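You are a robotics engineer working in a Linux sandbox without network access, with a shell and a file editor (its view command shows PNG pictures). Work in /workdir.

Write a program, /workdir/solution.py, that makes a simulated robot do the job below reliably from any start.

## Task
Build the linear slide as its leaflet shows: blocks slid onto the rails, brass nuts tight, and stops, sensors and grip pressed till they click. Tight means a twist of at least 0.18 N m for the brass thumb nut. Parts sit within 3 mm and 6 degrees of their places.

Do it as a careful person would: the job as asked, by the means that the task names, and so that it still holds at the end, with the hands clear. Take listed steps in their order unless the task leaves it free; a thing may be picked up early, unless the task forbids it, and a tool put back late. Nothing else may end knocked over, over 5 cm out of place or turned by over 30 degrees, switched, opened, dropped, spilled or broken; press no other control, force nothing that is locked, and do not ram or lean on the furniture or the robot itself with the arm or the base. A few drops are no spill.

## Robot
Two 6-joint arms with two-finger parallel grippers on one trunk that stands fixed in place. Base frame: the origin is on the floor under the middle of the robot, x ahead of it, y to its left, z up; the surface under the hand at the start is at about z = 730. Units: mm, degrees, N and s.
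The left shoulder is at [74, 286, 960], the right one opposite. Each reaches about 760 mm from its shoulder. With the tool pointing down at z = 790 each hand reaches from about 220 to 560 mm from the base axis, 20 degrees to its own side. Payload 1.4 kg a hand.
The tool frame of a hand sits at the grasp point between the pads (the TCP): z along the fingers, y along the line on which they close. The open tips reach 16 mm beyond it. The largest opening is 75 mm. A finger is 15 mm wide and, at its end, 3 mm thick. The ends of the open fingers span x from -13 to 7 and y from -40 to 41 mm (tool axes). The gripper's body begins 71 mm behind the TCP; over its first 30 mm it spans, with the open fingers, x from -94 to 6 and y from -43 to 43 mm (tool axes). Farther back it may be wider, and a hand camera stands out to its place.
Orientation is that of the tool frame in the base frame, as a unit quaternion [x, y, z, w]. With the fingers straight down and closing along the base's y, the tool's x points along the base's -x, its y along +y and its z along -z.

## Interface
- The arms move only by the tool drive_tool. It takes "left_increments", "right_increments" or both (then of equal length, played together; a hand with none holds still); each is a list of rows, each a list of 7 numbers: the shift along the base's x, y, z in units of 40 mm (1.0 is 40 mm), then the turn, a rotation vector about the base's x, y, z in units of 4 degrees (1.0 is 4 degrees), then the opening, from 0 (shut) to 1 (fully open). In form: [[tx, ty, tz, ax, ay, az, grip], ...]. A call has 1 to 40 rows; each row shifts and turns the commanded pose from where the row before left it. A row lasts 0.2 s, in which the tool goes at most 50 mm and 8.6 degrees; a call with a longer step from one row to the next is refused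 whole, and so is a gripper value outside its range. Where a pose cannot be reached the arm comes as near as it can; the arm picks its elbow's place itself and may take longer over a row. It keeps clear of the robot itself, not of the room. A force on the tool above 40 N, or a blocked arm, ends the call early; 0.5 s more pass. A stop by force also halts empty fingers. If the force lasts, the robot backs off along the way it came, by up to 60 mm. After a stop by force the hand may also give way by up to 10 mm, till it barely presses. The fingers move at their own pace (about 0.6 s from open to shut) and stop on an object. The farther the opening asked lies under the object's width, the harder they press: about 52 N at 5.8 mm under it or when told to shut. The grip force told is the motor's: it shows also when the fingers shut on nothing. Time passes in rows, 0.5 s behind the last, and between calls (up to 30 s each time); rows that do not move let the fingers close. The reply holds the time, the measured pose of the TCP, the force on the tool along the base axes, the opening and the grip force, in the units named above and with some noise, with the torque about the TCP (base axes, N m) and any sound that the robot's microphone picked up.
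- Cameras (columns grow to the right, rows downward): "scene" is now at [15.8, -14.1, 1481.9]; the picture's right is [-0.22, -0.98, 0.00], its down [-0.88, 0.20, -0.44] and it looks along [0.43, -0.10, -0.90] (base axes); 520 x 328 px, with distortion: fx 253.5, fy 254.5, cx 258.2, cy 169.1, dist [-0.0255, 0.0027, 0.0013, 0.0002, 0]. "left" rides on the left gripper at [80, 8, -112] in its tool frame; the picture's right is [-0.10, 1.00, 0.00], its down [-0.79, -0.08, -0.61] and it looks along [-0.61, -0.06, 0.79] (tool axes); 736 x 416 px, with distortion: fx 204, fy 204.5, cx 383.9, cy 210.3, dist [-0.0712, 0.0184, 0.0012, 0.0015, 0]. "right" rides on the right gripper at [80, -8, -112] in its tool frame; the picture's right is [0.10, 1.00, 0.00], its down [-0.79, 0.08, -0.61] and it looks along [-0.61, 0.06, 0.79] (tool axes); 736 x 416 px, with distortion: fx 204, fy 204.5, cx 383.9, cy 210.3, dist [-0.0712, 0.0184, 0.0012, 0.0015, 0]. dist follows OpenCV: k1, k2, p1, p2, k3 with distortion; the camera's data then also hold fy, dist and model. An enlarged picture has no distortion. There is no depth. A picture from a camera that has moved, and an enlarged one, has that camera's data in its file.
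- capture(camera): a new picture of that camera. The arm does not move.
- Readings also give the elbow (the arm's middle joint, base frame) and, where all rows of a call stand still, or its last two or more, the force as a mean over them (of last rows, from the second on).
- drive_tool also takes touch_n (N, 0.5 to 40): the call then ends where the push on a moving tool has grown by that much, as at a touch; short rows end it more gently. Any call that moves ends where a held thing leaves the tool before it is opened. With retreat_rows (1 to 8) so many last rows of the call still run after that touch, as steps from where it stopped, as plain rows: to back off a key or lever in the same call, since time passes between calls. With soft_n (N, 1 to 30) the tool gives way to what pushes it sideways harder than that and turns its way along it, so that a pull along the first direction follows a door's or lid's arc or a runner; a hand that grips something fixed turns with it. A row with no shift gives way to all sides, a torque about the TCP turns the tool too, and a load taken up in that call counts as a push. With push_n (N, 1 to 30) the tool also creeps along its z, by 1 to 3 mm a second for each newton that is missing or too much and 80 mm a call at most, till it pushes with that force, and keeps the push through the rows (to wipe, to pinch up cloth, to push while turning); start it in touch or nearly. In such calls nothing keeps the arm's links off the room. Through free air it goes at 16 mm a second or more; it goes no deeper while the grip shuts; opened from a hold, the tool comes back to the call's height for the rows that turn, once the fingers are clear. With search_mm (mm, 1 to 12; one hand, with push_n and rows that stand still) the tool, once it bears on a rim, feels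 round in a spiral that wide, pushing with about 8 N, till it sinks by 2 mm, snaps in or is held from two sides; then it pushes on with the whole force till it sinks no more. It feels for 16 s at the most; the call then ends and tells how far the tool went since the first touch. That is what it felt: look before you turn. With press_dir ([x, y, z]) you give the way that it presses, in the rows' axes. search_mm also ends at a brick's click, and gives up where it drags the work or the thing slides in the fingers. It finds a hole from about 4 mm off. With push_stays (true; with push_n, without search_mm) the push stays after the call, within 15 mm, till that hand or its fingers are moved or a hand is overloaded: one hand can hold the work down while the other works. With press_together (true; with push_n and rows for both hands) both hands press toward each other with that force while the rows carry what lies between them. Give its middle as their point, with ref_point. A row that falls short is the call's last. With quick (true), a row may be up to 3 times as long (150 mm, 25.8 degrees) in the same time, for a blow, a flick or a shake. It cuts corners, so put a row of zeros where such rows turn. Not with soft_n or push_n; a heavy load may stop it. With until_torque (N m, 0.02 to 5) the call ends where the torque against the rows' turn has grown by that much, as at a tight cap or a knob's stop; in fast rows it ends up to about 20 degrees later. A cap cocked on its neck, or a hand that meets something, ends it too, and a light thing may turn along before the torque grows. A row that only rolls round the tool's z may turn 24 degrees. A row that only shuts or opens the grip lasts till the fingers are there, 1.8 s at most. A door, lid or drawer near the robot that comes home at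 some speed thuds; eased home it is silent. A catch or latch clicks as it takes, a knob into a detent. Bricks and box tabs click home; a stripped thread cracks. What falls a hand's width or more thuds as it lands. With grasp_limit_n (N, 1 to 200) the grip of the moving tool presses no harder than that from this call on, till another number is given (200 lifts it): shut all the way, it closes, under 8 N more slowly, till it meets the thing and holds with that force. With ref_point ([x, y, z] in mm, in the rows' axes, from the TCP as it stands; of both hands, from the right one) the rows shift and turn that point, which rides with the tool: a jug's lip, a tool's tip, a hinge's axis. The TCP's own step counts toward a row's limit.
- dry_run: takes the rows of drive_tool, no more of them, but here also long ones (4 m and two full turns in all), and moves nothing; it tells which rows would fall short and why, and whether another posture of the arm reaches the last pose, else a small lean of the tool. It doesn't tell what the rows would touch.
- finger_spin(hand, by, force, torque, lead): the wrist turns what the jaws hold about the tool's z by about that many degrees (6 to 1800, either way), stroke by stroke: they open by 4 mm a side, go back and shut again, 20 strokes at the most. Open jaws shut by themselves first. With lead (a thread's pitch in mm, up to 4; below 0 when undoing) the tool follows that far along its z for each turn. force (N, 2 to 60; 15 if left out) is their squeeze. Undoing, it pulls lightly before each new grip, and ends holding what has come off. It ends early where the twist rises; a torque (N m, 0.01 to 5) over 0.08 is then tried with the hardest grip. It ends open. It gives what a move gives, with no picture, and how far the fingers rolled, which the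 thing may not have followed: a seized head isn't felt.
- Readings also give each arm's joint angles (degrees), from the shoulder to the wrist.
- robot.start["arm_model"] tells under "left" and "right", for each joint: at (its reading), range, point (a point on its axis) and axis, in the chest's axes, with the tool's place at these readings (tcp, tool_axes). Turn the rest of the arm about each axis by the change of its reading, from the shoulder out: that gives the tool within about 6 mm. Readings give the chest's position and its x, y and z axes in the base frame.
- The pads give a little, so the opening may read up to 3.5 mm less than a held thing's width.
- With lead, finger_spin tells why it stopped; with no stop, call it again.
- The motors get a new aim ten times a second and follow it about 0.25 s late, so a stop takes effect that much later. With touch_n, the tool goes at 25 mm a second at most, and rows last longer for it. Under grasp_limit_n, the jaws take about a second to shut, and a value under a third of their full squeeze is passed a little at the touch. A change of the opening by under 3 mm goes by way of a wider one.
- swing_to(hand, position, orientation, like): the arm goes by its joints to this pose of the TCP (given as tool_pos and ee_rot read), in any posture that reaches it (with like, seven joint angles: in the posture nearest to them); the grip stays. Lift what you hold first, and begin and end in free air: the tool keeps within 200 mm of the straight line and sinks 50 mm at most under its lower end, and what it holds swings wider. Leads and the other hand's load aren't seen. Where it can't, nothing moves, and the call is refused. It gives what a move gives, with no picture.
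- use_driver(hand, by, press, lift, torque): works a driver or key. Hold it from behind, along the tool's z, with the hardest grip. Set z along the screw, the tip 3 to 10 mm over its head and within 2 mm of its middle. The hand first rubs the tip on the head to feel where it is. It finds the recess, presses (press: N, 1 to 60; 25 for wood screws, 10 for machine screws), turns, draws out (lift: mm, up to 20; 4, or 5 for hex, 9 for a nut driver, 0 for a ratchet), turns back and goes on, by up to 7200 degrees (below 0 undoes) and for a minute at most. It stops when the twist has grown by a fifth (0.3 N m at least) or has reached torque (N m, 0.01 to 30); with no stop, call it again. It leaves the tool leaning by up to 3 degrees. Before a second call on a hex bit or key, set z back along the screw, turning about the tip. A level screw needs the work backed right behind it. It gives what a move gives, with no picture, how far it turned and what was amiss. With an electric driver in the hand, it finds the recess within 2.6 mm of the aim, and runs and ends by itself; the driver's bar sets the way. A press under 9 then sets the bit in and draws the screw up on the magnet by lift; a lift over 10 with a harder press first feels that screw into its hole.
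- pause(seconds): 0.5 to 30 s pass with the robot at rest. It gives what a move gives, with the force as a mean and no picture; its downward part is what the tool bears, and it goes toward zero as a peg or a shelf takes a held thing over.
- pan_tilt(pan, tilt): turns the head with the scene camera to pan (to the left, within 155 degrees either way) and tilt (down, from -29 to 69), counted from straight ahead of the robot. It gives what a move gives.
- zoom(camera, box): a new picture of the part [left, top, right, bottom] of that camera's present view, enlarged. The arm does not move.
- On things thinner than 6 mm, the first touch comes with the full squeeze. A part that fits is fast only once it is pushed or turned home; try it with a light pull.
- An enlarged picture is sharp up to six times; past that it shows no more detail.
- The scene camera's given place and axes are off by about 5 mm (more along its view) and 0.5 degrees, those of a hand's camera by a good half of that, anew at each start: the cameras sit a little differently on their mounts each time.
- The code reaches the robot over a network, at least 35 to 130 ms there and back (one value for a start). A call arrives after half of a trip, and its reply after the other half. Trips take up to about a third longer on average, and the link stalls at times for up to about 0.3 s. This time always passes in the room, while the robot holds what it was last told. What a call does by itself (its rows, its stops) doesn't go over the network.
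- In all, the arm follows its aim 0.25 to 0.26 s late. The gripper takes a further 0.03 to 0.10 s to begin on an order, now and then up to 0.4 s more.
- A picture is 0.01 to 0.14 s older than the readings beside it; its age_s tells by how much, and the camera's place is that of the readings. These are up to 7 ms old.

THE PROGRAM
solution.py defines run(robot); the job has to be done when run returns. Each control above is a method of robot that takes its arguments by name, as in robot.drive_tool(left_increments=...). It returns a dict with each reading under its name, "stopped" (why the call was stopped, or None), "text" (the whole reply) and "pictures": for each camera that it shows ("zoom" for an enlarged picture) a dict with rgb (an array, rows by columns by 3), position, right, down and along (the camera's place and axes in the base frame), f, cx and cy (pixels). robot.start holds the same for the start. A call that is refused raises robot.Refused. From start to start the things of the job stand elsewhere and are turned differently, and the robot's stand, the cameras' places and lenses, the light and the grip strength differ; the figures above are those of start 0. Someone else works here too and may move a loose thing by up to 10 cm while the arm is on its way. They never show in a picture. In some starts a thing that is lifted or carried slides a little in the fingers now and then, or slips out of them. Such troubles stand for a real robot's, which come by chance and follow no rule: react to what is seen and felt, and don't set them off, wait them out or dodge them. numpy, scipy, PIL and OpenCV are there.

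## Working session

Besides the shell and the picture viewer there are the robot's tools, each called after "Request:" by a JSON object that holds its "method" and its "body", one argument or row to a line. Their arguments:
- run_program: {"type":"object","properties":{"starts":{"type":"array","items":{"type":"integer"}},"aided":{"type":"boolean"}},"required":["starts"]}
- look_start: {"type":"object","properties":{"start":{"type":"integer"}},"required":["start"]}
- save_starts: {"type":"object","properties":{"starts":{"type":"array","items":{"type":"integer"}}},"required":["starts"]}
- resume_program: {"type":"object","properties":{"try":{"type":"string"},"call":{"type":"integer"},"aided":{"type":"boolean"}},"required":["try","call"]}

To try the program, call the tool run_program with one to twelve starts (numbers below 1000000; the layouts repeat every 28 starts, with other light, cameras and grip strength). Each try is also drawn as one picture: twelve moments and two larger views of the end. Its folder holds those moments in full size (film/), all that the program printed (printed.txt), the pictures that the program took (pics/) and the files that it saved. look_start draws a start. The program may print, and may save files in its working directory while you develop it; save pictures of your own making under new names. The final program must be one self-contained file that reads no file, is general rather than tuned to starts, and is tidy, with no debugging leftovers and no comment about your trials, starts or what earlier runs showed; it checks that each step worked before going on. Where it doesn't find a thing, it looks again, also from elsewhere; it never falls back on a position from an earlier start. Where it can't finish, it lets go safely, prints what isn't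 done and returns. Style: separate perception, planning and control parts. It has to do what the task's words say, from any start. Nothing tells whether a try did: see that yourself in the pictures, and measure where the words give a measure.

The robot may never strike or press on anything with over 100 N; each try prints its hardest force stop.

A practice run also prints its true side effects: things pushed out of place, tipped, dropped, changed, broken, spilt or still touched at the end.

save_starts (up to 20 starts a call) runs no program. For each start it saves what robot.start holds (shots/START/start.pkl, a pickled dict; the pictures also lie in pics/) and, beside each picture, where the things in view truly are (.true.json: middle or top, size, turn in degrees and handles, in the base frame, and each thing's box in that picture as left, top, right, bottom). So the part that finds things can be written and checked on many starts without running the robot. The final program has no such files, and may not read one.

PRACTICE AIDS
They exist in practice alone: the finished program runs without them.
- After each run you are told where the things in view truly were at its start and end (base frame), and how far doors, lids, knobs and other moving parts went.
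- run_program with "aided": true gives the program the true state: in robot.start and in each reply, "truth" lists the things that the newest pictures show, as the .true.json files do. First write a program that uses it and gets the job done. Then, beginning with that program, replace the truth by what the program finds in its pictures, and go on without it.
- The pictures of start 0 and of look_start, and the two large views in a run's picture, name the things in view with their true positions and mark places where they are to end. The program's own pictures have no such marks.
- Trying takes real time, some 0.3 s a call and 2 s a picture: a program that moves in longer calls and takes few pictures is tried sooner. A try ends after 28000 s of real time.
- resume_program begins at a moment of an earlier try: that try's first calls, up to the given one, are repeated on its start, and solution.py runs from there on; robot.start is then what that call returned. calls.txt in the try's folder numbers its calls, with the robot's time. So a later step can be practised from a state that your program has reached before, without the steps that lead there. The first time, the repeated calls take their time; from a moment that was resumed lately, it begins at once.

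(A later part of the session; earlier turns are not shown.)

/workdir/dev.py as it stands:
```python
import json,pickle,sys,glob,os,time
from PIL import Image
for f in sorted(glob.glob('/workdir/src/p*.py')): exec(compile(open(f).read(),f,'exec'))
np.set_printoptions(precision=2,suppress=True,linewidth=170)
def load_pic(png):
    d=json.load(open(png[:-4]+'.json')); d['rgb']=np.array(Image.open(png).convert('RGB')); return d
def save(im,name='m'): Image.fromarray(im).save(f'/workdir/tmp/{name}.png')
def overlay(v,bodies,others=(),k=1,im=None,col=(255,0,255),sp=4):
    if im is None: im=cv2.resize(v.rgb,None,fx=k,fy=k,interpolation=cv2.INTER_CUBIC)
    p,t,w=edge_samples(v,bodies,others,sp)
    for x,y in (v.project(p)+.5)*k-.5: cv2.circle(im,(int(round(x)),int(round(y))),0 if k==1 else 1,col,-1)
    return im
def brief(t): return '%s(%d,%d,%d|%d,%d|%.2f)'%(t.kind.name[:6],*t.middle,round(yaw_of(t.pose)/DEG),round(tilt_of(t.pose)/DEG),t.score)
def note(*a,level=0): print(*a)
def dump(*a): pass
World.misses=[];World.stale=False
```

```bash
cd /workdir && cat src/p5_arm.py
```

```text
# ---------------------------------------------------------------------------------------------------
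# Control: one soft arm
# ---------------------------------------------------------------------------------------------------

class Trouble(Exception):
    """A step did not go as planned."""


class Stopped(Trouble):
    """The robot has ended a move by itself."""


class Lost(Trouble):
    """A part is not where it should be."""

    def __init__(self, part, how):
        super().__init__(f"the {part.kind.name} {how}")
        self.part = part


def required(result, task):
    if not result:
        raise Trouble(f"could not {task}")
    return result


class Calibration:
    """A Kalman filter that learns from pictures where the tool truly is for given joint readings."""

    OFFSET, BACKLASH, SAG, TOOL, BASE = np.s_[0:6], np.s_[6:12], np.s_[12:15], np.s_[15:21], np.s_[21:27]
    PLAY, DRIFT, PASSING = np.s_[27:33], np.s_[33:36], np.s_[27:36]
    SPREAD = np.r_[np.r_[1.2, 1.6, 2, 3, 2.5, 3, [0.07] * 6, 0.6, 0.6, 0.8] * DEG, [0.8] * 3, [0.4 * DEG] * 3,
                   6, 6, 1.5, np.r_[0.15, 0.15, 0.6, 0.12, 0.05, 0.05, 0.15, 0.15, 0.15] * DEG, [0.6] * 3]

    def __init__(self, kinematics):
        self.kinematics = kinematics
        self.state, self.cov = np.zeros(36), np.diag(self.SPREAD ** 2)
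        self.state[self.BACKLASH] = -np.array([0.18, 0.06, 0.02, 0.08, 0.05, 0.06]) * DEG
        self.side = np.zeros(6)

    def _loads(self, q):
        T, points, axes = self.kinematics.chain(q)
        return np.cross(axes[1:4], apply(T, (-44, 0, -100)) - points[1:4])[:, 2] / (-450, -280, -140)

    def _bent(self, q):
        x = self.state
        bent = q + x[self.OFFSET] + x[self.BACKLASH] * self.side + x[self.PLAY]
        bent[1:4] += x[self.SAG] * self._loads(q)
        return bent

    def pose(self, q):
        x = self.state
        T = self.kinematics.forward(self._bent(q)) @ nudged(np.eye(4), x[self.TOOL])
        return shifted(nudged(np.eye(4), x[self.BASE]) @ T, x[self.DRIFT])

    def jacobian(self, q, at=(0, 0, 0)):
        return self.kinematics.jacobian(self._bent(q), at)

    def unplaced(self, T):
        """Poses as the bare kinematics have them, without the errors at their two ends."""
        x = self.state
        return inv(nudged(np.eye(4), x[self.BASE])) @ shifted(T, -x[self.DRIFT]) @ inv(nudged(np.eye(4), x[self.TOOL]))

    def rough_joints(self, T):
        q = self.kinematics.inverse(self.unplaced(T))[0] - self.state[self.OFFSET]
        q[..., 1:4] -= self.state[self.SAG] * self._loads(q.reshape(-1, 6).mean(0))
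        return q

    def joints(self, T):
        """The readings at which the tool truly has a pose."""
        q = self.rough_joints(T)
        return q + self.kinematics.inverse(self.unplaced(T))[0] - self._bent(q)

    def moved(self, by):
        self.side = np.clip(self.side + by / (0.2 * DEG), -1, 1)
        kept = np.ones(36)
        kept[self.PASSING] = 0.98 * math.exp(-norm(by) / (20 * DEG))
        self.state = self.state * kept
        self.cov = self.cov * np.outer(kept, kept) + np.diag((1 - kept ** 2) * self.SPREAD ** 2)

    def rates(self, q, point):
        """The twist about a point that each state gives to the tool."""
        T = self.pose(q)
        J = self.jacobian(q, apply(inv(T), point))

        def lever(origin):
            return np.block([[np.eye(3), np.cross(np.eye(3), point - origin).T], [np.zeros((3, 3)), np.eye(3)]])

        return np.hstack([J, J * self.side, J[:, 1:4] * self._loads(q), lever(T[:3, 3]) @ np.kron(np.eye(2), T[:3, :3]),
                          lever(np.zeros(3)), J, np.eye(6)[:, :3]])

    def learn(self, rates, expected, twist, left):
        """Takes in a measured twist whose covariance has shrunk from expected to left."""
        gain = self.cov @ rates.T @ np.linalg.inv(expected)
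        self.state = self.state + gain @ twist
        self.cov = self.cov - gain @ (expected - left) @ gain.T
        self.cov = (self.cov + self.cov.T) / 2


class Arm:
    """Moves an arm joint by joint. A joint stays put until its aim leads it by enough to overcome its friction."""

    STIFFNESS = np.array([80, 80, 80, 10, 10, 10]) * 1000.0
    LEAST_STEP = np.array([0.1, 0.12, 0.15, 0.03, 0.04, 0.1]) * DEG
    LEADS = np.array([[-0.45, -1.9, -1.05, -0.95, -0.75, -0.85], [0.45, 1.35, 1.05, 0.95, 0.75, 0.85]]) * DEG

    def __init__(self, robot, hand, ears):
        self.robot, self.hand, self.ears, self.side = robot, hand, ears, 1 if hand == "left" else -1
        self.kinematics = Kinematics(hand)
        self.calibration = Calibration(self.kinematics)
        self.leads = self.LEADS.copy()
        self.opening = self.width = robot.start[hand + "_gripper_width"]
        self.q = self._joints_in(robot.start)
        self.command = self.kinematics.forward(self.q)
        self.lens = View(robot.start["pictures"][hand])
        self.mount = inv(self.command) @ self.lens.told
        self.held = self.in_hand = self.taken_from = None
        self.aim, self.readings = self.q, robot.start[hand + "_joint angles"]
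        self.astray = False

    @property
    def pose(self):
        return self.calibration.pose(self.q)

    def _joints_in(self, reply):
        """The joint readings, made finer by the reading of the tool's pose."""
        q = self.kinematics.from_readings(reply[self.hand + "_joint angles"])
        read = pose(reply[self.hand + "_tool_pos"], quat_matrix(reply[self.hand + "_ee_rot"]))
        weights = 1 / np.r_[[0.1] * 3, [0.05 * DEG] * 3, [0.03 * DEG] * 6]
        rates = np.vstack([self.kinematics.jacobian(q), np.eye(6)]) * weights[:, None]
        misses = np.r_[twist_between(self.kinematics.forward(q), read), np.zeros(6)] * weights
        return q + np.linalg.lstsq(rates, misses, rcond=None)[0]

    def arrive(self, q):
        self.calibration.moved(q - self.q)
        self.q = q
        self.carry_along()

    def carry_along(self):
        if self.held is not None:
            self.held.pose = self.pose @ self.in_hand

    def bracing(self, q, force=(0, 0, 0)):
        """How far the aims must lead for the pinch to give a force and to bear its load."""
        torques = self.kinematics.jacobian(q, PINCH)[:3].T @ force
        if self.held is not None:
            middle = apply(self.in_hand, self.held.kind.middle)
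            torques = torques + self.kinematics.jacobian(q, middle)[2] * self.held.kind.weight
        return torques / self.STIFFNESS

    def lead(self, ways):
        """The lead for joints that go up (1), go down (-1) or rest (0)."""
        return self.leads.mean(0) + np.asarray(ways) * (self.leads[1] - self.leads[0]) / 2

    def resting_aim(self):
        return self.q + self.lead(0) + self.bracing(self.q)

    def _take_in(self, reply):
        self.arrive(self._joints_in(reply))
        self.width, self.readings = reply[self.hand + "_gripper_width"], reply[self.hand + "_joint angles"]
        self.ears.listen(reply)
        self.astray = bool(reply["stopped"]) or any(cue in reply["text"] for cue in ("out of reach", "the measured"))

    def aim_anew(self):
        """Sets the robot's aim afresh to where the arm rests; any stop or shortfall leaves that aim unknown."""
        aim = self.resting_aim()
        command = self.kinematics.forward(aim)
        try:
            self._take_in(self.robot.swing_to(hand=self.hand, position=command[:3, 3].tolist(),
                                              orientation=quaternion(command).tolist(), like=list(self.readings)))
        except self.robot.Refused:
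            note("RESYNC refused", self.astray)  # dev
            if not self.astray:
                return
            aim, command = self.q, self.kinematics.forward(self.q)
        note("RESYNC", not self.astray, (self.resting_aim() - aim) / DEG, level=int(not self.astray and norm(self.resting_aim() - aim) < 0.3 * DEG))  # dev
        self.aim, self.command = aim, command

    def play(self, aims, openings=None, **options):
        """Sends joint aims, one to a row, as rows of tool increments."""
        rows = []
        for aim, self.opening in zip(aims, np.broadcast_to(self.opening if openings is None else openings, len(aims))):
            goal = self.kinematics.forward(aim)
            step = twist_between(self.command, goal)
            count = math.ceil(max(norm(step[:3]) / 49, norm(step[3:]) / (8.5 * DEG), 1))
            row = np.r_[step[:3] / 40 / count, step[3:] / (4 * DEG) / count, min(self.opening / FULL_OPENING, 1)]
            rows += [row.tolist()] * count
            self.aim, self.command = aim, goal
        for first in range(0, len(rows), 40):
            was_astray, was_wide, lost = self.astray, self.width, None
            try:
                reply = self.robot.drive_tool(**{self.hand + "_increments": rows[first:first + 40]}, **options)
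            except self.robot.Refused as refusal:
                self.astray = True
                self.aim_anew()
                raise Stopped(str(refusal)) from refusal
            self._take_in(reply)
            stop = reply["stopped"] or (self.astray and f"the {self.hand} arm fell short")
            if self.held is not None and (self.width < 1.5 or "left the tool" in (stop or "")):
                lost, self.held = self.held, None
            elif self.held is not None and self.width < was_wide - 4:
                self.in_hand = inv(self.pose) @ raised(self.held.pose, -20 * (self.width < 8))
                stop = f"the {self.held.kind.name} has slid in the fingers"
            self.astray |= was_astray
            if self.astray:
                self.aim_anew()
            if lost is not None:
                raise Lost(lost, "slipped out of the fingers")
            if stop:
                raise Stopped(stop)

    def timed(self, path, pace):
        """Points of a joint path, at most pace mm apart and closer near its ends."""
        poses = [self.kinematics.forward(q) for q in path]
        steps = np.array([twist_between(a, b) for a, b in zip(poses, poses[1:])])
        lengths = np.maximum(np.linalg.norm(steps[:, :3], axis=1) / pace,
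                             np.linalg.norm(steps[:, 3:], axis=1) / (min(pace / 2, 8) * DEG))
        marks = np.r_[0, np.cumsum(lengths + 1e-9)]
        shares = [0.6, 0.2] if marks[-1] < 0.8 else [0.45] + [1.0] * math.ceil(marks[-1] - 1.2) + [0.55, 0.2]
        at = np.cumsum(shares) / sum(shares) * marks[-1]
        return np.column_stack([np.interp(at, marks, column) for column in np.transpose(path)])

    def follow(self, path, pace=12.0, opening=None, free=True, force=(0, 0, 0), tries=3):
        """Goes along a joint path, and in free air learns from where it ends how much lead each joint needs."""
        start = self.q
        path = np.vstack([start, path])
        idle = np.abs(path - start).max(0) < self.LEAST_STEP
        path[:, idle] = start[idle]
        ways, run, aims, last = np.zeros(6), np.zeros(6), [], start
        for q in self.timed(path, pace):
            step, last = q - last, q
            ways = np.where(np.abs(step) > np.where(ways == 0, 0, 0.03 * DEG), np.sign(step), ways)
            run = np.where(run * ways < 0, 0, run) + step
            aims.append(q + self.lead(ways) + self.bracing(q, force))
        self.arrive(last - run)
        try:
            self.play(aims + aims[-1:], opening)
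        except Stopped as stop:
            # At full stretch the lead alone can be taken for a blocked arm.
            note("STOPPED", stop, (last - self.q) / DEG)  # dev
            if "blocked" not in str(stop) or tries == 1:
                raise
            rest = path[np.linalg.norm(path[:-1] - self.q, axis=1).argmin() + 1:]
            if apart(self.kinematics.forward(last), self.kinematics.forward(self.q)) > 6:
                self.follow(rest, pace, opening, False, force, tries - 1)
            return
        note("follow", self.hand[0], "run", run / DEG, "miss", (last - self.q) / DEG, "lead", self.lead(ways) / DEG, "q", self.q / DEG, pace, free, self.held and self.held.kind.name, level=1)  # dev
        if free:
            miss = np.clip(last - self.q, -0.8 * DEG, 0.8 * DEG)
            for row, way in enumerate(SIGNS):
                self.leads[row] += np.where(ways == way, 0.25, 0.08 * np.abs(ways)) * miss * (1 if pace < 20 else 0.5)
            self.leads = np.clip(self.leads, self.LEADS - 0.6 * DEG, self.LEADS + 0.6 * DEG)

    def trim(self, step, loaded=False):
        """A small step of some joints. One that has stuck gets more lead; if loaded, the others keep up their push."""
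        rest = self.aim if loaded else self.resting_aim()
        fresh = self.q + self.lead(np.sign(step)) + self.bracing(self.q)
        kept = np.where(step > 0, np.maximum(fresh, self.aim), np.minimum(fresh, self.aim))
        aim, goal = np.where(np.abs(step) < self.LEAST_STEP, rest, kept + step), self.q + step
        with contextlib.suppress(Stopped):
            self.play([aim - step / 4, aim, aim])
        note("trim", self.hand[0], step / DEG, (goal - self.q) / DEG, (kept - fresh) / DEG, level=1)  # dev

    def trunk_gaps(self, tools, opening):
        """How far poses are from those that the controller refuses as too near the trunk. It goes by its readings."""
        read = np.array([self.kinematics.forward(q) for q in self.calibration.rough_joints(tools)])
        return TRUNK.gaps(read, guard_balls(round(opening)))

    def skirting(self, T):
        """A pose over the mat, moved ahead as far as it takes to pass the trunk."""
        margin = min(0.6 * (apply(T, TIP)[2] - MAT_Z - 12), 18)
        for _ in range(4 if T[0, 3] < 350 else 0):
            T = shifted(T, (max(margin - self.trunk_gaps(T[None], self.width)[0], 0), 0, 0))
        return T

    def line(self, goal, start=None):
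        """The joint path along a straight line."""
        start = self.pose if start is None else start
        count = int(max(apart(start, goal) / 8, norm(twist_between(start, goal)[3:]) / (5 * DEG))) + 1
        return [self.calibration.joints(self.skirting(between(start, goal, (i + 1) / count))) for i in range(count)]

    def glide(self, goal, **manner):
        self.follow(self.line(goal), **manner)

    def shove(self, start, shift):
        """Goes slowly from a pose by a shift, in stages, and gives up when the hand lags as if against a jam."""
        count = math.ceil(norm(shift) / 30)
        for stage in range(count):
            goal = shifted(start, shift * (stage + 1) / count)
            self.follow(self.line(goal), pace=8.0, free=False)
            note(" shove", twist_between(self.pose @ pose(TIP), goal @ pose(TIP))[:3])  # dev
            if apart(self.pose, goal) > 15:
                self.play([self.resting_aim()] * 2)
                break

    def wrist_step(self, miss, at, along, yaw_matters):
        """The wrist's turn that removes a miss of a tool point, as far as it lies across a direction."""
        across = np.eye(3) - np.outer(along, along)
        weights = np.zeros((6, 6))
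        weights[:3, :3] = across / 0.15
        weights[3:, 3:] = np.diag([1 / 1.5, 1 / 1.5, 1 / (0.15 if yaw_matters else 1.0)]) / DEG
        J = self.calibration.jacobian(self.q, at)
        return np.r_[0, 0, 0, np.linalg.lstsq(weights @ J[:, 3:], weights @ miss, rcond=None)[0]]

    def sinking_way(self, at):
        """The direction in which a tool point sinks when only the shoulder turns."""
        return unit(self.calibration.jacobian(self.q, at)[:3, 1])

    def shoulder_step(self, depth):
        """The turn of the shoulder alone that lowers the pinch by a depth."""
        return np.eye(6)[1] * -depth / self.calibration.jacobian(self.q, PINCH)[2, 1]

    def dip(self, depth):
        """Lowers the tool along the sinking way, on which no other joint can jerk it aside."""
        self.follow([self.q + self.shoulder_step(depth)], pace=4.0, free=False)

    def press(self, force, wiggle=0.0):
        """Builds up a downward force, holds it while the wrist may wiggle, and takes it off again."""
        rest = self.resting_aim()
        full = self.q + self.lead((0, 1, 0, 0, 0, 0)) + self.bracing(self.q, -UP * force)
        ramp = [rest + share * (full - rest) for share in np.linspace(0, 1, int(force / 5) + 3)[1:]]
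        angles = np.arange(0, 720 if wiggle else 0, 60) * DEG
        swirl = [full + np.r_[0, 0, 0, math.cos(angle), math.sin(angle), 0] * wiggle for angle in angles]
        with contextlib.suppress(Stopped):
            self.play(ramp + swirl + [full] * 2)
        note("  force", force, self.robot.last[self.hand + "_contact_force"], (full - self.q) / DEG, apply(self.pose, PINCH))  # dev
        self.play([(full + self.resting_aim()) / 2, self.resting_aim()])

    def rock(self, force, turn):
        """Twists what the fingers hold to and fro about the upright while they give a force, and ends at a turn."""
        rest = self.resting_aim() + self.bracing(self.q, force)
        way = self.kinematics.jacobian(self.q)[5] * self.STIFFNESS[5] / self.STIFFNESS * np.sign(turn)
        with contextlib.suppress(Stopped):
            self.play([rest + way * angle * DEG for angle in (-3, -3, 3, 3, min(abs(turn) / DEG, 2))])

    def twist(self):
        """The clockwise twist in N m that the hand gives about the upright, from the lag of its roll less friction."""
        lag = self.q[5] + self.LEADS[0, 5] - self.aim[5]
        return lag * self.STIFFNESS[5] / 1000 * -self.pose[2, 2]

    def set_fingers(self, opening, **options):
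        self.play([self.resting_aim()] * 3, [self.opening, opening, opening], **options)

    def settle(self, goal, across, height, free=True):
        """Brings the pinch to a goal, first with the whole arm and then with the wrist, which moves more finely."""
        goal = self.skirting(goal)
        for _ in range(5):
            miss = twist_between(self.pose @ pose(PINCH), goal @ pose(PINCH))
            if abs(miss[2]) > height or norm(miss[:2]) > 6 or norm(miss[3:]) > 4 * DEG:
                self.glide(goal, free=free)
            elif norm(miss[:2]) > across or abs(miss[5]) > 1.5 * DEG:
                self.trim(self.wrist_step(miss, PINCH, UP, True), loaded=not free)
            else:
                break
        note(" settle", twist_between(self.pose @ pose(PINCH), goal @ pose(PINCH))[:3], _)  # dev
        required(apart(self.pose, goal) < 9, f"bring the {self.hand} hand to its place")
```

```bash
cd /workdir && cat c21.py && cat ed.py && cat devrun.py && ls runs/044_start69/ && ls runs/044_start69/pics | grep scene | head -30; ls runs/044_start69/v | grep survey
```

```text
"""c21.py run:survey_index[:colour] ... : survey picture and mask"""
from dev import *
import dev,devrun
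dev.note=lambda *a,level=0:None
def survey(r,i):
    f=sorted(glob.glob('runs/%s/v/*_survey.pkl'%r))[i]; v,w=devrun.get(f); v.rgb=np.array(Image.open('runs/%s/v/survey%s.png'%(r,os.path.basename(f)[:4]))); return v,w
if __name__=='__main__':
  rows=[]
  for a in sys.argv[1:]:
    r,i,c=a.split(':'); v,w=survey(r,int(i)); m=colour_masks(v)[c]
    print(r,[brief(p) for p in w.parts if p.kind in(RAIL,BAR,TABLE,BLOCK)])
    im=overlay(v,w.parts)
    row=np.hstack([im,np.dstack([m*255]*3).astype(np.uint8)]); rows.append(cv2.resize(row,(1800,int(1800*row.shape[0]/row.shape[1])),interpolation=cv2.INTER_AREA))
  save(np.vstack(rows))
import glob
def rep(old,new,count=1):
    hits=[f for f in sorted(glob.glob('/workdir/src/p*.py')) if old in open(f).read()]
    n=sum(open(f).read().count(old) for f in hits)
    if n!=count: print('!!! %d matches for: %s'%(n,old[:70])); return
    for f in hits: s=open(f).read(); open(f,'w').write(s.replace(old,new))
def cut(start,end,new):
    hits=[f for f in sorted(glob.glob('/workdir/src/p*.py')) if start in open(f).read()]
    assert len(hits)==1,(start,hits); s=open(hits[0]).read(); assert s.count(start)==1,start
    a=s.index(start); b=s.index(end,a+len(start)) if end else len(s); open(hits[0],'w').write(s[:a]+new+s[b:])
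"""dev wrapper: logs to a file, numbers the calls, saves states and views"""
import dev,pickle,time,traceback,os,io
import numpy as np
from PIL import Image
class Tap:
    def __init__(s,robot,n0=0): s._r=robot; s.start=robot.start; s.Refused=robot.Refused; s.n=n0; s.t=0; s.last=None; s.drop=None
    def __getattr__(s,name):
        f=getattr(s._r,name)
        def g(**k):
            if s.n>2900: raise RuntimeError('too many calls')
            cutoff=None
            if s.drop and name=='drive_tool':
                key=next(x for x in k if x.endswith('increments')); rows=k[key]; i=min(int(s.drop[0]*len(rows)),len(rows)-3)
                k[key]=rows[:i]+[r[:6]+[(s.drop[1]+4)/75] for r in rows[i:i+3]]+[[0]*7]*3; s.drop=None; cutoff='the held thing left the tool'; dev.note('DROP',i,len(rows))
            s.n+=1; r=f(**k)
            if cutoff: r['stopped']=cutoff
            s.t=r.get('time',s.t); s.last=r
            if 'truth' in r and r['truth']: s.truth=r['truth']
            if name not in('zoom','capture','dry_run'):
                extra=[l for l in r['text'].split('\n') if l and not l.startswith(('left_','right_','time','chest','head','truth'))]
                if extra: dev.note('   >',' / '.join(extra)[:300],level=2)
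            return r
        return g
def fmt(a): return ' '.join('%.2f'%x if isinstance(x,float) else str(x) for x in a)
def statics():
    d={}
    for k in (dev.ROBOT,dev.BED,dev.HOLDER,*dev.PART_KINDS):
        d['k'+k.name]=k; d['s'+k.name]=k.shape
        for i,h in enumerate(k.holds): d['h%s%d'%(k.name,i)]=h
    return d
def put(obj,path):
    ids={id(v):k for k,v in statics().items()}
    class P(pickle.Pickler):
        def persistent_id(s,o): return 'robot' if isinstance(o,Tap) else ids.get(id(o))
    with open(path,'wb') as f: P(f).dump(obj)
def get(path,robot=None):
    d=statics(); d['robot']=robot
    class U(pickle.Unpickler):
        def persistent_load(s,k): return d[k]
    return U(open(path,'rb')).load()
def go(robot,main,n0=0):
    tap=Tap(robot,n0); log=open('log.txt','w'); t0=time.time(); os.makedirs('v',exist_ok=True)
    fails=[]
    def note(*a,level=0):
        if a[0]=='TROUBLE' and ('could not find' in str(a[1]) or 'no way' in str(a[1])): fails.append(1)
        if len(fails)>3: fails.clear(); raise RuntimeError('hopeless')
        log.write('%d|%d %.0f %s\n'%(level,tap.n,tap.t,fmt(a))); log.flush()
    def dump(tag,*a):
        if tag=='state': put(a[0],'v/state%04d.pkl'%tap.n); return
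        view=a[0]; keep=view._slopes,view.rgb; view._slopes={}
        if tag=='survey': Image.fromarray(view.rgb).save('v/survey%04d.png'%tap.n)
        view.rgb=None
        put(a,'v/%04d_%s.pkl'%(tap.n,tag)); view._slopes,view.rgb=keep
    dev.note,dev.dump=note,dump
    try: main(tap)
    except Exception: s=traceback.format_exc(); note(s); print(s[-700:])
    print('calls',tap.n,'sim %.0f real %.0f'%(tap.t,time.time()-t0))
calls.txt
film
film.png
log.txt
pics
printed.txt
solution.py
v
000_scene.json
000_scene.png
007_scene.json
007_scene.png
1003_scene.json
1003_scene.png
1021_scene.json
1021_scene.png
1067_scene.json
1067_scene.png
1113_scene.json
1113_scene.png
1159_scene.json
1159_scene.png
1177_scene.json
1177_scene.png
1223_scene.json
1223_scene.png
1269_scene.json
1269_scene.png
815_scene.json
815_scene.png
986_scene.json
986_scene.png
0010_survey.pkl
0762_survey.pkl
0929_survey.pkl
0946_survey.pkl
0964_survey.pkl
1010_survey.pkl
1056_survey.pkl
1102_survey.pkl
1120_survey.pkl
1166_survey.pkl
1212_survey.pkl
survey0010.png
survey0762.png
survey0929.png
survey0946.png
survey0964.png
survey1010.png
survey1056.png
survey1102.png
survey1120.png
survey1166.png
survey1212.png
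```

```bash
cd /workdir && cat > tmp/a.py <<'E'
from PIL import Image
import glob
fs=['runs/044_start69/pics/1269_scene.png']+[sorted(glob.glob('runs/044_start%d/pics/007_scene.png'%s))[0] for s in (60,62,63,64,66)]
im=Image.new('RGB',(3*624,2*394))
for i,f in enumerate(fs): im.paste(Image.open(f).resize((624,394)),(i%3*624,i//3*394))
im.save('tmp/m.png')
E
./P tmp/a.py
```

```text
(no output)
```

View /workdir/tmp/m.png

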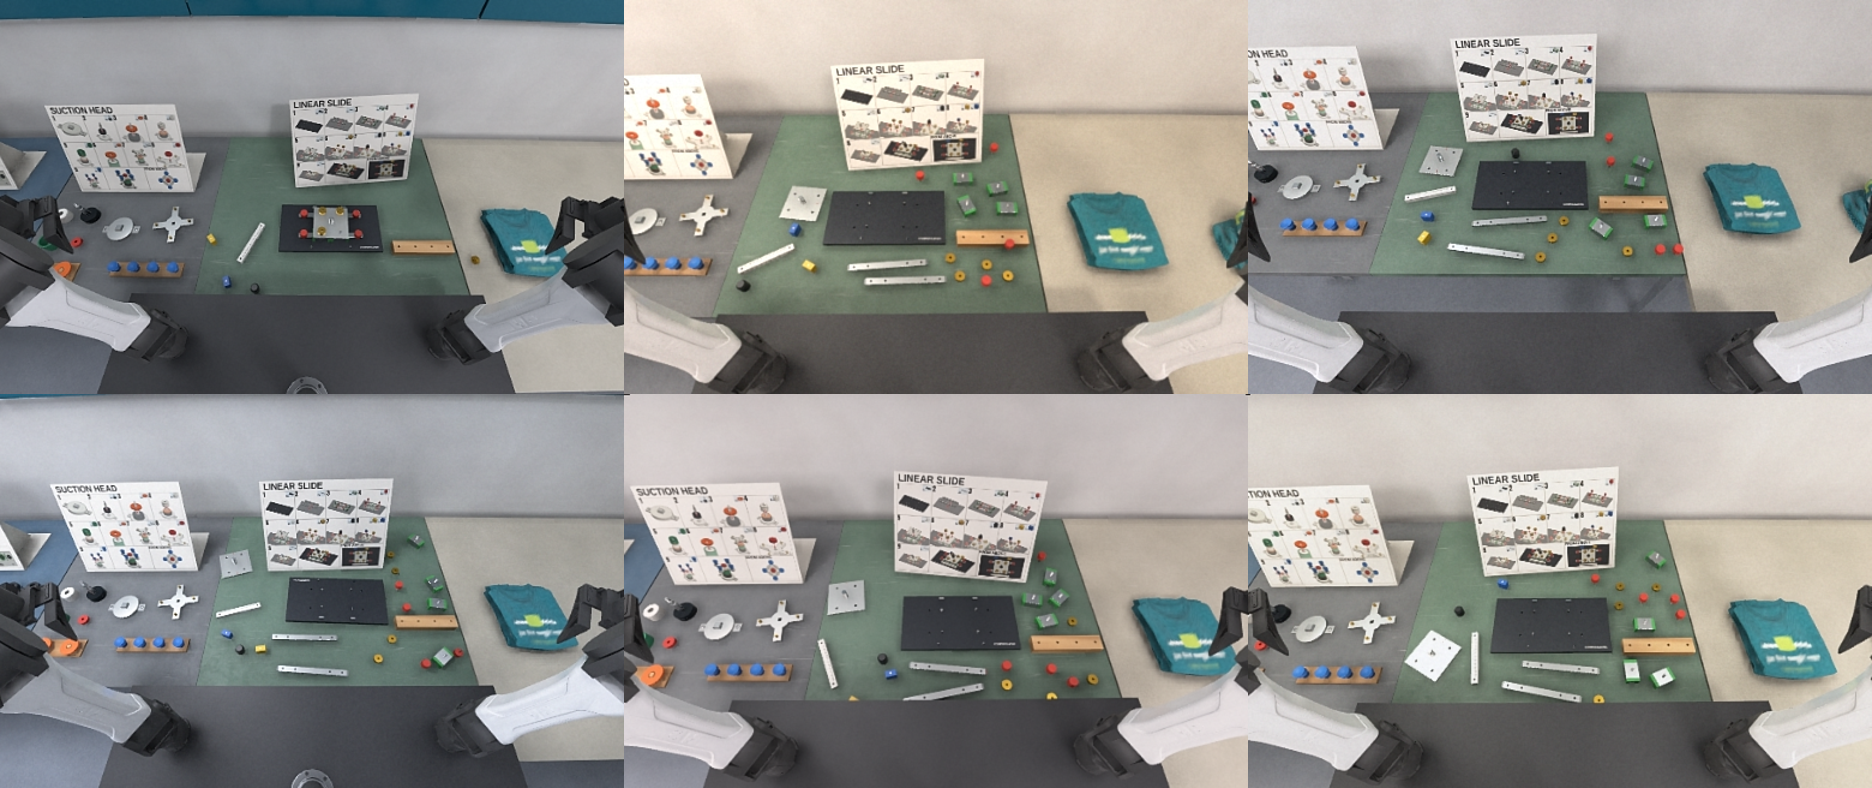

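```bash
cd /workdir && cat sol_dev.py; echo ----; cat tmp/drill.off; echo ----; cat tmp/hook.off; echo ---; cat dev.py; echo ---; sed -n 1,231p src/p2_kinds.py
```

```text
import sys; sys.path.insert(0,'/workdir')
import dev,devrun,os,random,json
def again(p,r):
    job=devrun.get(p,r)
    for a,b in zip(job.steps,dev.leaflet()):
        for s,t in zip(a.sites,b.sites): s.place,s.depth=t.place,t.depth
    if os.path.exists('/workdir/tmp/hook.py'):
        g={}; exec(open('/workdir/tmp/hook.py').read(),g); return g['hook'](job)
    job.run()
def drill(robot,odds):
    """practice only: opens the fingers in mid-carry, to exercise the recovery"""
    rng=random.Random(str(robot.start['left_tool_pos'])+str(robot.start['pictures']['scene']['f'])); pick=dev.Hands.pick; last=[None]
    def p(s,leg):
        pick(s,leg)
        if last[0] is None and rng.random()<odds.get(leg.part.kind.name,0): leg.arm.robot.drop=(rng.uniform(0.1,0.85),leg.arm.width); last[0]=1
        elif leg.role=='site': last[0]=None
    dev.Hands.pick=p
def run(robot):
    f='/workdir/tmp/resume.txt'
    if os.path.exists('/workdir/tmp/fast'):
        dev.Hands.run_down=dev.Hands.slacken=dev.Hands.tighten=lambda s,nut:None
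    if os.path.exists('/workdir/tmp/drill'): drill(robot,json.load(open('/workdir/tmp/drill')))
    if robot.start['time']>0 and os.path.exists(f):
        p=open(f).read().strip(); devrun.go(robot,lambda r:again(p,r),int(p[-8:-4]))
    else: devrun.go(robot,dev.run)
----
{"rail":0.6,"block":0.45,"table":0.7,"nut":0.45,"scale bar":0.5,"stop":0.15,"grip":0.15,"blue sensor":0.15,"yellow sensor":0.15}
----
import functools
def hook(job):
    step=next(s for s in job.steps if not s.done)
    job.persist(functools.partial(job.advance,step),9+2*len(step.sites)); job.withdraw(); print('step done',step.name)
---
import json,pickle,sys,glob,os,time
from PIL import Image
for f in sorted(glob.glob('/workdir/src/p*.py')): exec(compile(open(f).read(),f,'exec'))
np.set_printoptions(precision=2,suppress=True,linewidth=170)
def load_pic(png):
    d=json.load(open(png[:-4]+'.json')); d['rgb']=np.array(Image.open(png).convert('RGB')); return d
def save(im,name='m'): Image.fromarray(im).save(f'/workdir/tmp/{name}.png')
def overlay(v,bodies,others=(),k=1,im=None,col=(255,0,255),sp=4):
    if im is None: im=cv2.resize(v.rgb,None,fx=k,fy=k,interpolation=cv2.INTER_CUBIC)
    p,t,w=edge_samples(v,bodies,others,sp)
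    for x,y in (v.project(p)+.5)*k-.5: cv2.circle(im,(int(round(x)),int(round(y))),0 if k==1 else 1,col,-1)
    return im
def brief(t): return '%s(%d,%d,%d|%d,%d|%.2f)'%(t.kind.name[:6],*t.middle,round(yaw_of(t.pose)/DEG),round(tilt_of(t.pose)/DEG),t.score)
def note(*a,level=0): print(*a)
def dump(*a): pass
World.misses=[];World.stale=False
---


SIGNS = (-1, 1)
CORNERS = list(itertools.product(SIGNS, SIGNS))
BED_TOP, RAIL_Y, RAIL_HEIGHT, BLOCK_X, BLOCK_HEIGHT, TABLE_TOP, STOP_X = 14.0, 36.0, 14.0, 28.2, 22.0, 8.0, 86.0
HOLDER_TOP, HOLDER_HOLES = 25.4, (-78.0, -26.0, 26.0, 78.0)
PIN_LENGTH, RIDE, PITCH = 22.0, 2.0, 1.0
# Where along the bed a block is set down, and where the nose of its rail has entered it.
ENTRY_X, NOSE_X = 134.0, 128.0
# Twists in N m. Both lie well above the 0.18 that is asked for, as the wrist's friction is only roughly known.
TWIST_AIM, TWIST_LEAST = 0.38, 0.28


def bed_shape(pin=11.0, pin_r=2.4, scale_pin=11.0, tab=8.2, tab_l=15.0, tab_w=7.0, plate=12.0):
    top = BED_TOP
    shape = Shape().prism(rectangle(330, 170, top - plate), rectangle(330, 170, top), foot=(0.2, 0.2), top=(1, 0.5))
    shape.tinted(0)
    for a, b in CORNERS:
        shape.ring(2.95, top, a * STOP_X, b * RAIL_Y)
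        shape.lathe([(pin_r, top), (pin_r, top + pin - 2), (1.5, top + pin)], a * 50, b * RAIL_Y, UNSEEN, 0.7, 1)
    for a in SIGNS:
        shape.lathe([(pin_r, top), (pin_r, top + scale_pin - 2), (1.5, top + scale_pin)], a * 62, -73, UNSEEN, 0.7, 1)
        shoulder = rectangle(tab_l, tab_w, top + tab - 2, a * 50, 73)
        shape.prism(rectangle(tab_l, tab_w, top, a * 50, 73), shoulder, sides=(0.3, 0))
        shape.prism(shoulder, rectangle(tab_l - 2, tab_w - 2, top + tab, a * 50, 73), foot=UNSEEN)
    return shape


def rail_shape(width=16.0, foot=12.0, neck=6.7, flat=97.8, tip=103.0, nose_w=12.3, nose_z=11.0, hole=2.9):
    shape = Shape().prism(rectangle(2 * flat, width, 12), rectangle(2 * flat, width, RAIL_HEIGHT), UNSEEN, UNSEEN)
    shape.tinted(0).bulk(rectangle(2 * flat, width, neck), rectangle(2 * flat, width, 12))
    shape.bulk(rectangle(2 * tip, foot, 0), rectangle(2 * tip, foot, neck))
    for a in SIGNS:
        for x in (a * 50, a * STOP_X):
            shape.ring(hole, RAIL_HEIGHT, x).ring(hole, 0, x, below=(0, -1), above=(0, -1))
        under = unit((0, a * 0.45, -0.89))
        for y, z in ((a * width / 2, neck), (a * foot / 2, 0)):
            shape.line((-flat, y, z), (flat, y, z), under, under)
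        shape.bulk(section(a * flat, width, neck, RAIL_HEIGHT), section(a * tip, nose_w, neck, nose_z))
        slope = unit((a * (RAIL_HEIGHT - nose_z), 0, tip - flat))
        shape.line((a * tip, -nose_w / 2, nose_z), (a * tip, nose_w / 2, nose_z), slope, slope)
        for b in SIGNS:
            shape.line((a * flat, b * width / 2, RAIL_HEIGHT), (a * tip, b * nose_w / 2, nose_z), slope, slope)
            shape.line((b * tip, a * nose_w / 2, 0), (b * tip, a * nose_w / 2, nose_z), under, under, 2, 2)
    return shape


def block_shape(length=56.0, width=34.0, steel=20.1, stud=2.8, tip=2.0, top=42.0, bevel=1.0, slot_w=17.2, slot_z=12.6,
                lip=4.0, neck=13.0):
    shape = Shape().tinted(0).prism(rectangle(length, width, 0), rectangle(length, width, BLOCK_HEIGHT), UNSEEN)
    shape.patch(rectangle(2 * steel, width, BLOCK_HEIGHT), -1)
    for a in SIGNS:
        end, out = a * length / 2, (a, 0, 0)
        shape.patch(np.vstack([section(x, width, 0, BLOCK_HEIGHT) for x in (end, a * steel)]), 1)
        shape.line((a * steel, -width / 2, BLOCK_HEIGHT), (a * steel, width / 2, BLOCK_HEIGHT))
        shape.line((end, -slot_w / 2, slot_z), (end, slot_w / 2, slot_z), out, out)
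        for b in SIGNS:
            outline = [(slot_w, slot_z), (slot_w, lip), (neck, lip), (neck, 0), (width, 0)]
            for (w0, z0), (w1, z1) in zip(outline, outline[1:]):
                shape.line((end, b * w0 / 2, z0), (end, b * w1 / 2, z1), out, out, 0, 0.3 if z0 else 0.8)
            side = (0, b, 0)
            shape.line((a * steel, b * width / 2, 0), (a * steel, b * width / 2, BLOCK_HEIGHT), side, side, 0, 0.5)
            shape.line((a * steel, b * width / 2, 0), (end, b * width / 2, 0), side, side, 0, 0.5)
    return shape.lathe([(stud, BLOCK_HEIGHT), (stud, top - bevel), (tip, top)], foot=UNSEEN, outline=0.6)


def table_shape(length=110.0, width=108.0, hole=3.85, post=7.0, tip=5.7, top=36.0, bevel=2.0):
    shape = Shape().prism(rectangle(length, width, 6), rectangle(length, width, TABLE_TOP), UNSEEN, UNSEEN)
    shape.tinted(0).bulk(rectangle(length, width, 0), rectangle(length, width, 6))
    for a, b in CORNERS:
        shape.ring(hole, TABLE_TOP, a * BLOCK_X, b * RAIL_Y, crease=2.0)
    return shape.lathe([(post, TABLE_TOP), (post, top - bevel), (tip, top)], foot=UNSEEN, outline=0.6)


def bar_shape(length=144.0, width=16.0, height=14.0, hole=2.9):
    shape = Shape().prism(rectangle(length, width, 0), rectangle(length, width, height), (0.5, 0.5), top=(1, 0.4))
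    return shape.ring(hole, height, 62).ring(hole, height, -62)


def nut_shape(radius=12.7, rim=12.2, low=5.0, top=15.0, bevel=0.8, hole=3.15, hub=7.0):
    shape = Shape().tinted(0).lathe([(hub, 0), (hub, low)], foot=(0.7, 0.7), outline=0.5, crease=0)
    shape.lathe([(radius, low), (radius, top - bevel), (rim, top)], foot=(0.5, 0.5))
    shape.ring(hole, top).ring(hole, 0, below=(0, -1), above=(0, -1))
    return shape.patch(circle(rim, top), 1).patch(circle(rim, low), 1)


def stop_shape(pin=2.5, tip=1.7, point=1.5, head=11.9, neck=22.0, bevel=2.5, rim=10.5, top=38.0):
    shape = Shape().tinted(-1).lathe([(tip, 0), (pin, point), (pin, neck)], foot=(0.5, 0.5), outline=0.7, crease=0.2)
    return shape.tinted(1).lathe([(head, neck), (head, top - bevel), (rim, top)], foot=(1, 0.6), crease=0.3)


def grip_shape(radius=12.9, shoulder=20.0, rim=9.0, top=26.0):
    shape = Shape().lathe([(radius, 0), (radius, shoulder), (rim, top)], foot=(0.3, 0.3), crease=0.2)
    return shape.ring(7.5, 0, below=(0, -1), above=(0, -1), crease=0.5)


def sensor_shape(length=28.0, width=16.0, top=25.4, seam=8.5, lamp=2.5, lamp_z=26.0):
    shape = Shape().prism(rectangle(length, width, 0), rectangle(length, width, top), (0.6, 0.6)).ring(lamp, lamp_z)
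    corners = rectangle(length, width, seam)
    for a, b in zip(corners, np.roll(corners, -1, 0)):
        out = unit(np.cross(b - a, UP))
        shape.line(a, b, out, out, 0, 0.4)
    return shape


def holder_shape():
    shape = Shape().prism(rectangle(190, 40, 0), rectangle(190, 40, HOLDER_TOP))
    for x in HOLDER_HOLES:
        shape.ring(3.35, HOLDER_TOP, x, crease=2.0)
    return shape


def box(length, width, low, high, x=0.0, y=0.0):
    """A volume: its middle, its half sizes, and the radius by which it is widened sideways."""
    return np.array([x, y, (low + high) / 2, length / 2, width / 2, (high - low) / 2, 0])


def drum(radius, low, high, x=0.0, y=0.0):
    return np.array([x, y, (low + high) / 2, 0, 0, (high - low) / 2, radius])


class Hold:
    """A way to pinch a part: where, across which of its axes (None: any) and how wide, and how awkward it is.

    A rough hold leaves the part's turn to chance, so it only serves to move the part to another place on the mat.
    """

    def __init__(self, centre, axis, width, cost=0.0, rough=False):
        self.centre, self.axis, self.width, self.cost, self.rough = np.array(centre, float), axis, width, cost, rough


class Kind:
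    """A sort of thing. It looks the same after a turn by 1/folds of a circle about its z; round things have 0 folds."""

    def __init__(self, name, count, colours, folds, shape, volumes, holds=(), tumbles=(), weight=0.0):
        self.name, self.count, self.colours, self.folds = name, count, colours.split(), folds
        self.shape, self.volumes, self.holds, self.weight = shape, volumes, holds, weight
        self.middle = volumes[0][:3]
        self.size = 2 * np.linalg.norm(shape.corners - self.middle, axis=1).max()
        self.balls = np.pad(np.vstack([shape.edges[::12, :3], shape.corners[::2]]), ((0, 0), (0, 1)))
        self.rests = [self.resting(R) for R in (np.eye(3), *tumbles)]

    def resting(self, R):
        """The pose with this rotation that lies on z = 0 with its middle over the origin."""
        middle = R @ self.middle
        return pose((-middle[0], -middle[1], -(self.shape.corners @ R[2]).min()), R)

    def yaws(self, rest, step):
        """The turns about the upright, so many degrees apart, by which a resting pose looks different."""
        period = 360 if abs(rest[2, 2]) < 0.99 else 360 // self.folds if self.folds else 1
        return np.arange(0, period, step) * DEG


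ON_SIDE, ON_END, ON_HEAD = rot_x(90 * DEG), rot_y(90 * DEG), rot_y(180 * DEG)

BED = Kind("bed", 1, "dark", 1, bed_shape(),
           [box(330, 170, 0, BED_TOP)] + [drum(2.5, 0, 25, a * 50, b * RAIL_Y) for a, b in CORNERS]
           + [drum(2.5, 0, 25, a * 62, -73) for a in SIGNS] + [box(15, 7, 0, 22.5, a * 50, 73) for a in SIGNS])
HOLDER = Kind("holder", 1, "wood", 2, holder_shape(), [box(190, 40, 0, HOLDER_TOP)])
RAIL = Kind("rail", 2, "light steel", 2, rail_shape(), [box(206, 16, 0, RAIL_HEIGHT)],
            [Hold((x, y, z), axis, width, (x / 30) ** 2) for x in (0, -20, 20, -40, 40, -65, 65)
             for y, z, axis, width in ((0, 11, "y", 16), (5.5, 7, "z", 14), (0, 0, "y", 12))],
            [ON_SIDE, ON_HEAD], weight=3.0)
BLOCK = Kind("block", 4, "green", 2, block_shape(), [box(56, 34, 0, BLOCK_HEIGHT), drum(3, 22, 42)],
             [Hold((0, 0, 14), "y", 34), Hold((0, 0, 14), "x", 56, 1), Hold((0, 0, 33), None, 5.6, 4)],
             [ON_SIDE, ON_END, rot_x(127 * DEG), rot_y(142.4 * DEG)], weight=1.2)
STOP = Kind("stop", 4, "red", 0, stop_shape(), [drum(12, PIN_LENGTH, 38), drum(2.5, 0, PIN_LENGTH)],
            [Hold((0, 0, 32.5), "y", 24), Hold((0, 0, 27.5), "y", 24, 0.5)], [ON_END, ON_HEAD, rot_y(66 * DEG)])
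TABLE = Kind("table", 1, "light steel", 2, table_shape(), [box(110, 108, 0, TABLE_TOP), drum(7, 8, 36)],
             [Hold((0, 0, 24), None, 14)], weight=2.5)
NUT = Kind("nut", 4, "yellow", 0, nut_shape(), [drum(13, 0, 15)],
           [Hold((0, 0, 11.5), "y", 25.5), Hold((0, 0, 7.5), "y", 25.5, 1)], [ON_END, ON_HEAD, rot_y(41.3 * DEG)])
GRIP = Kind("grip", 1, "grey dim dark", 0, grip_shape(), [drum(13, 0, 26)],
            [Hold((0, 0, 13), "y", 26)], [ON_END, ON_HEAD])
BLUE, YELLOW = (Kind(colour + " sensor", 1, colour, 2, sensor_shape(), [box(28, 16, 0, 25.4)],
                     [Hold((0, 0, 16), "x", 28), Hold((0, 0, 16), "y", 16, 0.3), Hold((0, 0, 20.5), "x", 28, 0.8),
                      Hold((0, 4.5, 20.5), "x", 28, 2), Hold((0, 0, 14), None, 32, 2, rough=True)],
                     [ON_SIDE, ON_END, ON_HEAD]) for colour in ("blue", "yellow"))
BAR = Kind("scale bar", 1, "light steel", 1, bar_shape(), [box(144, 16, 0, 14)],
           [Hold((x, 0, 11), "y", 16, (x / 40) ** 2) for x in (0, -22, 22, -45, 45)])
PART_KINDS = (TABLE, RAIL, BAR, BLOCK, STOP, YELLOW, NUT, BLUE, GRIP)

FULL_OPENING = 75.0
PINCH, TIP = np.array([-1.0, 0.0, 11.0]), np.array([0.0, 0.0, 16.0])
# A finger in sections along the tool's z: z, x of its far edge, its thickness at its near and at its far edge.
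FINGER = np.array([[16.0, -5.7, 2.7, 2.7], [7.5, -14.3, 4.2, 3.2], [-11.3, -27.4, 7.6, 5.5], [-26.5, -35.5, 13.9, 8.0],
                   [-45.0, -66.0, 20.0, 12.0], [-56.0, -100.0, 23.5, 20.0], [-67.0, -100.0, 23.5, 23.5]])
FINGER_NEAR = 5.2


@functools.lru_cache(None)
def gripper_shape(opening):
    shape = Shape().bulk(rectangle(106, 130, -62, -44), rectangle(106, 130, -92, -44))
    shape.bulk(rectangle(70, 70, -92, -44), rectangle(70, 70, -220, -44))
    for a in SIGNS:
        y = opening / 2
        cuts = [np.array([[FINGER_NEAR, y, z], [FINGER_NEAR, y + thick, z], [far, y + thin, z], [far, y, z]])
                * (1, a, 1) for z, far, thick, thin in FINGER]
        for low, high in zip(cuts, cuts[1:]):
            shape.bulk(low, high)
        for low, high in zip(cuts[:3], cuts[1:]):
            shape.line(low[1], high[1], (1, 0, 0), (1, 0, 0)).line(low[3], high[3], (0, -a, 0), (0, -a, 0))
        shape.line(cuts[0][0], cuts[0][1], (1, 0, 0), (1, 0, 0), 3, 3)
        shape.line(cuts[0][0], cuts[0][3], (0, -a, 0), (0, -a, 0))
    return shape


@functools.lru_cache(None)
def gripper_balls(opening):
    """Balls (x, y, z, radius) that cover the gripper's surface; all but the fingers' ends carry a margin."""
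    balls = [(80, 0, -112, 22), (30, 0, -112, 12), (-44, 0, -125, 38), (-44, 0, -170, 45)]
    balls += [(x, y, -80, 14) for x in (-88, -44, 0) for y in (-38, 0, 38)]
    for z in (16, 12, 7.5, 2, -4, -11, -18, -26, -35, -45, -51, -56, -66):
        far, thick, thin = (np.interp(-z, -FINGER[:, 0], FINGER[:, i]) for i in (1, 2, 3))
        spots = [*np.linspace((FINGER_NEAR, thick), (far, thin), 3 if z > 0 else 4), (far, 0), (FINGER_NEAR, 0)]
        balls += [(x, a * (opening / 2 + y), z, max(-z / 10 - 2, 0)) for x, y in spots for a in SIGNS]
    return np.array(balls)


COARSE_BALLS = np.array([(-10, 0, -5, 38), (-25, 0, -55, 55), (-75, 0, -65, 55), (60, 0, -112, 60), (-44, 0, -150, 85)])
SIGHT_BALLS = np.linspace((80, 0, -112, 0), (*PINCH, 18), 12)


@functools.lru_cache(None)
def guard_balls(opening):
    """Balls about the gripper that the robot's own controller keeps off its trunk."""
    balls = [(86, 0, -123, 32), (-44, 0, -110, 58), (-44, 0, -170, 43)]
    for a in SIGNS:
        finger = [(x, a * (opening / 2 + y), z, 17) for x, y, z in ((4, 23.5, -59), (-91, 23.5, -59), (4, 1.5, 10.5))]
        balls += [ball for ends in itertools.combinations(finger, 2) for ball in np.linspace(*ends, 5)]
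    return np.array(balls)
```

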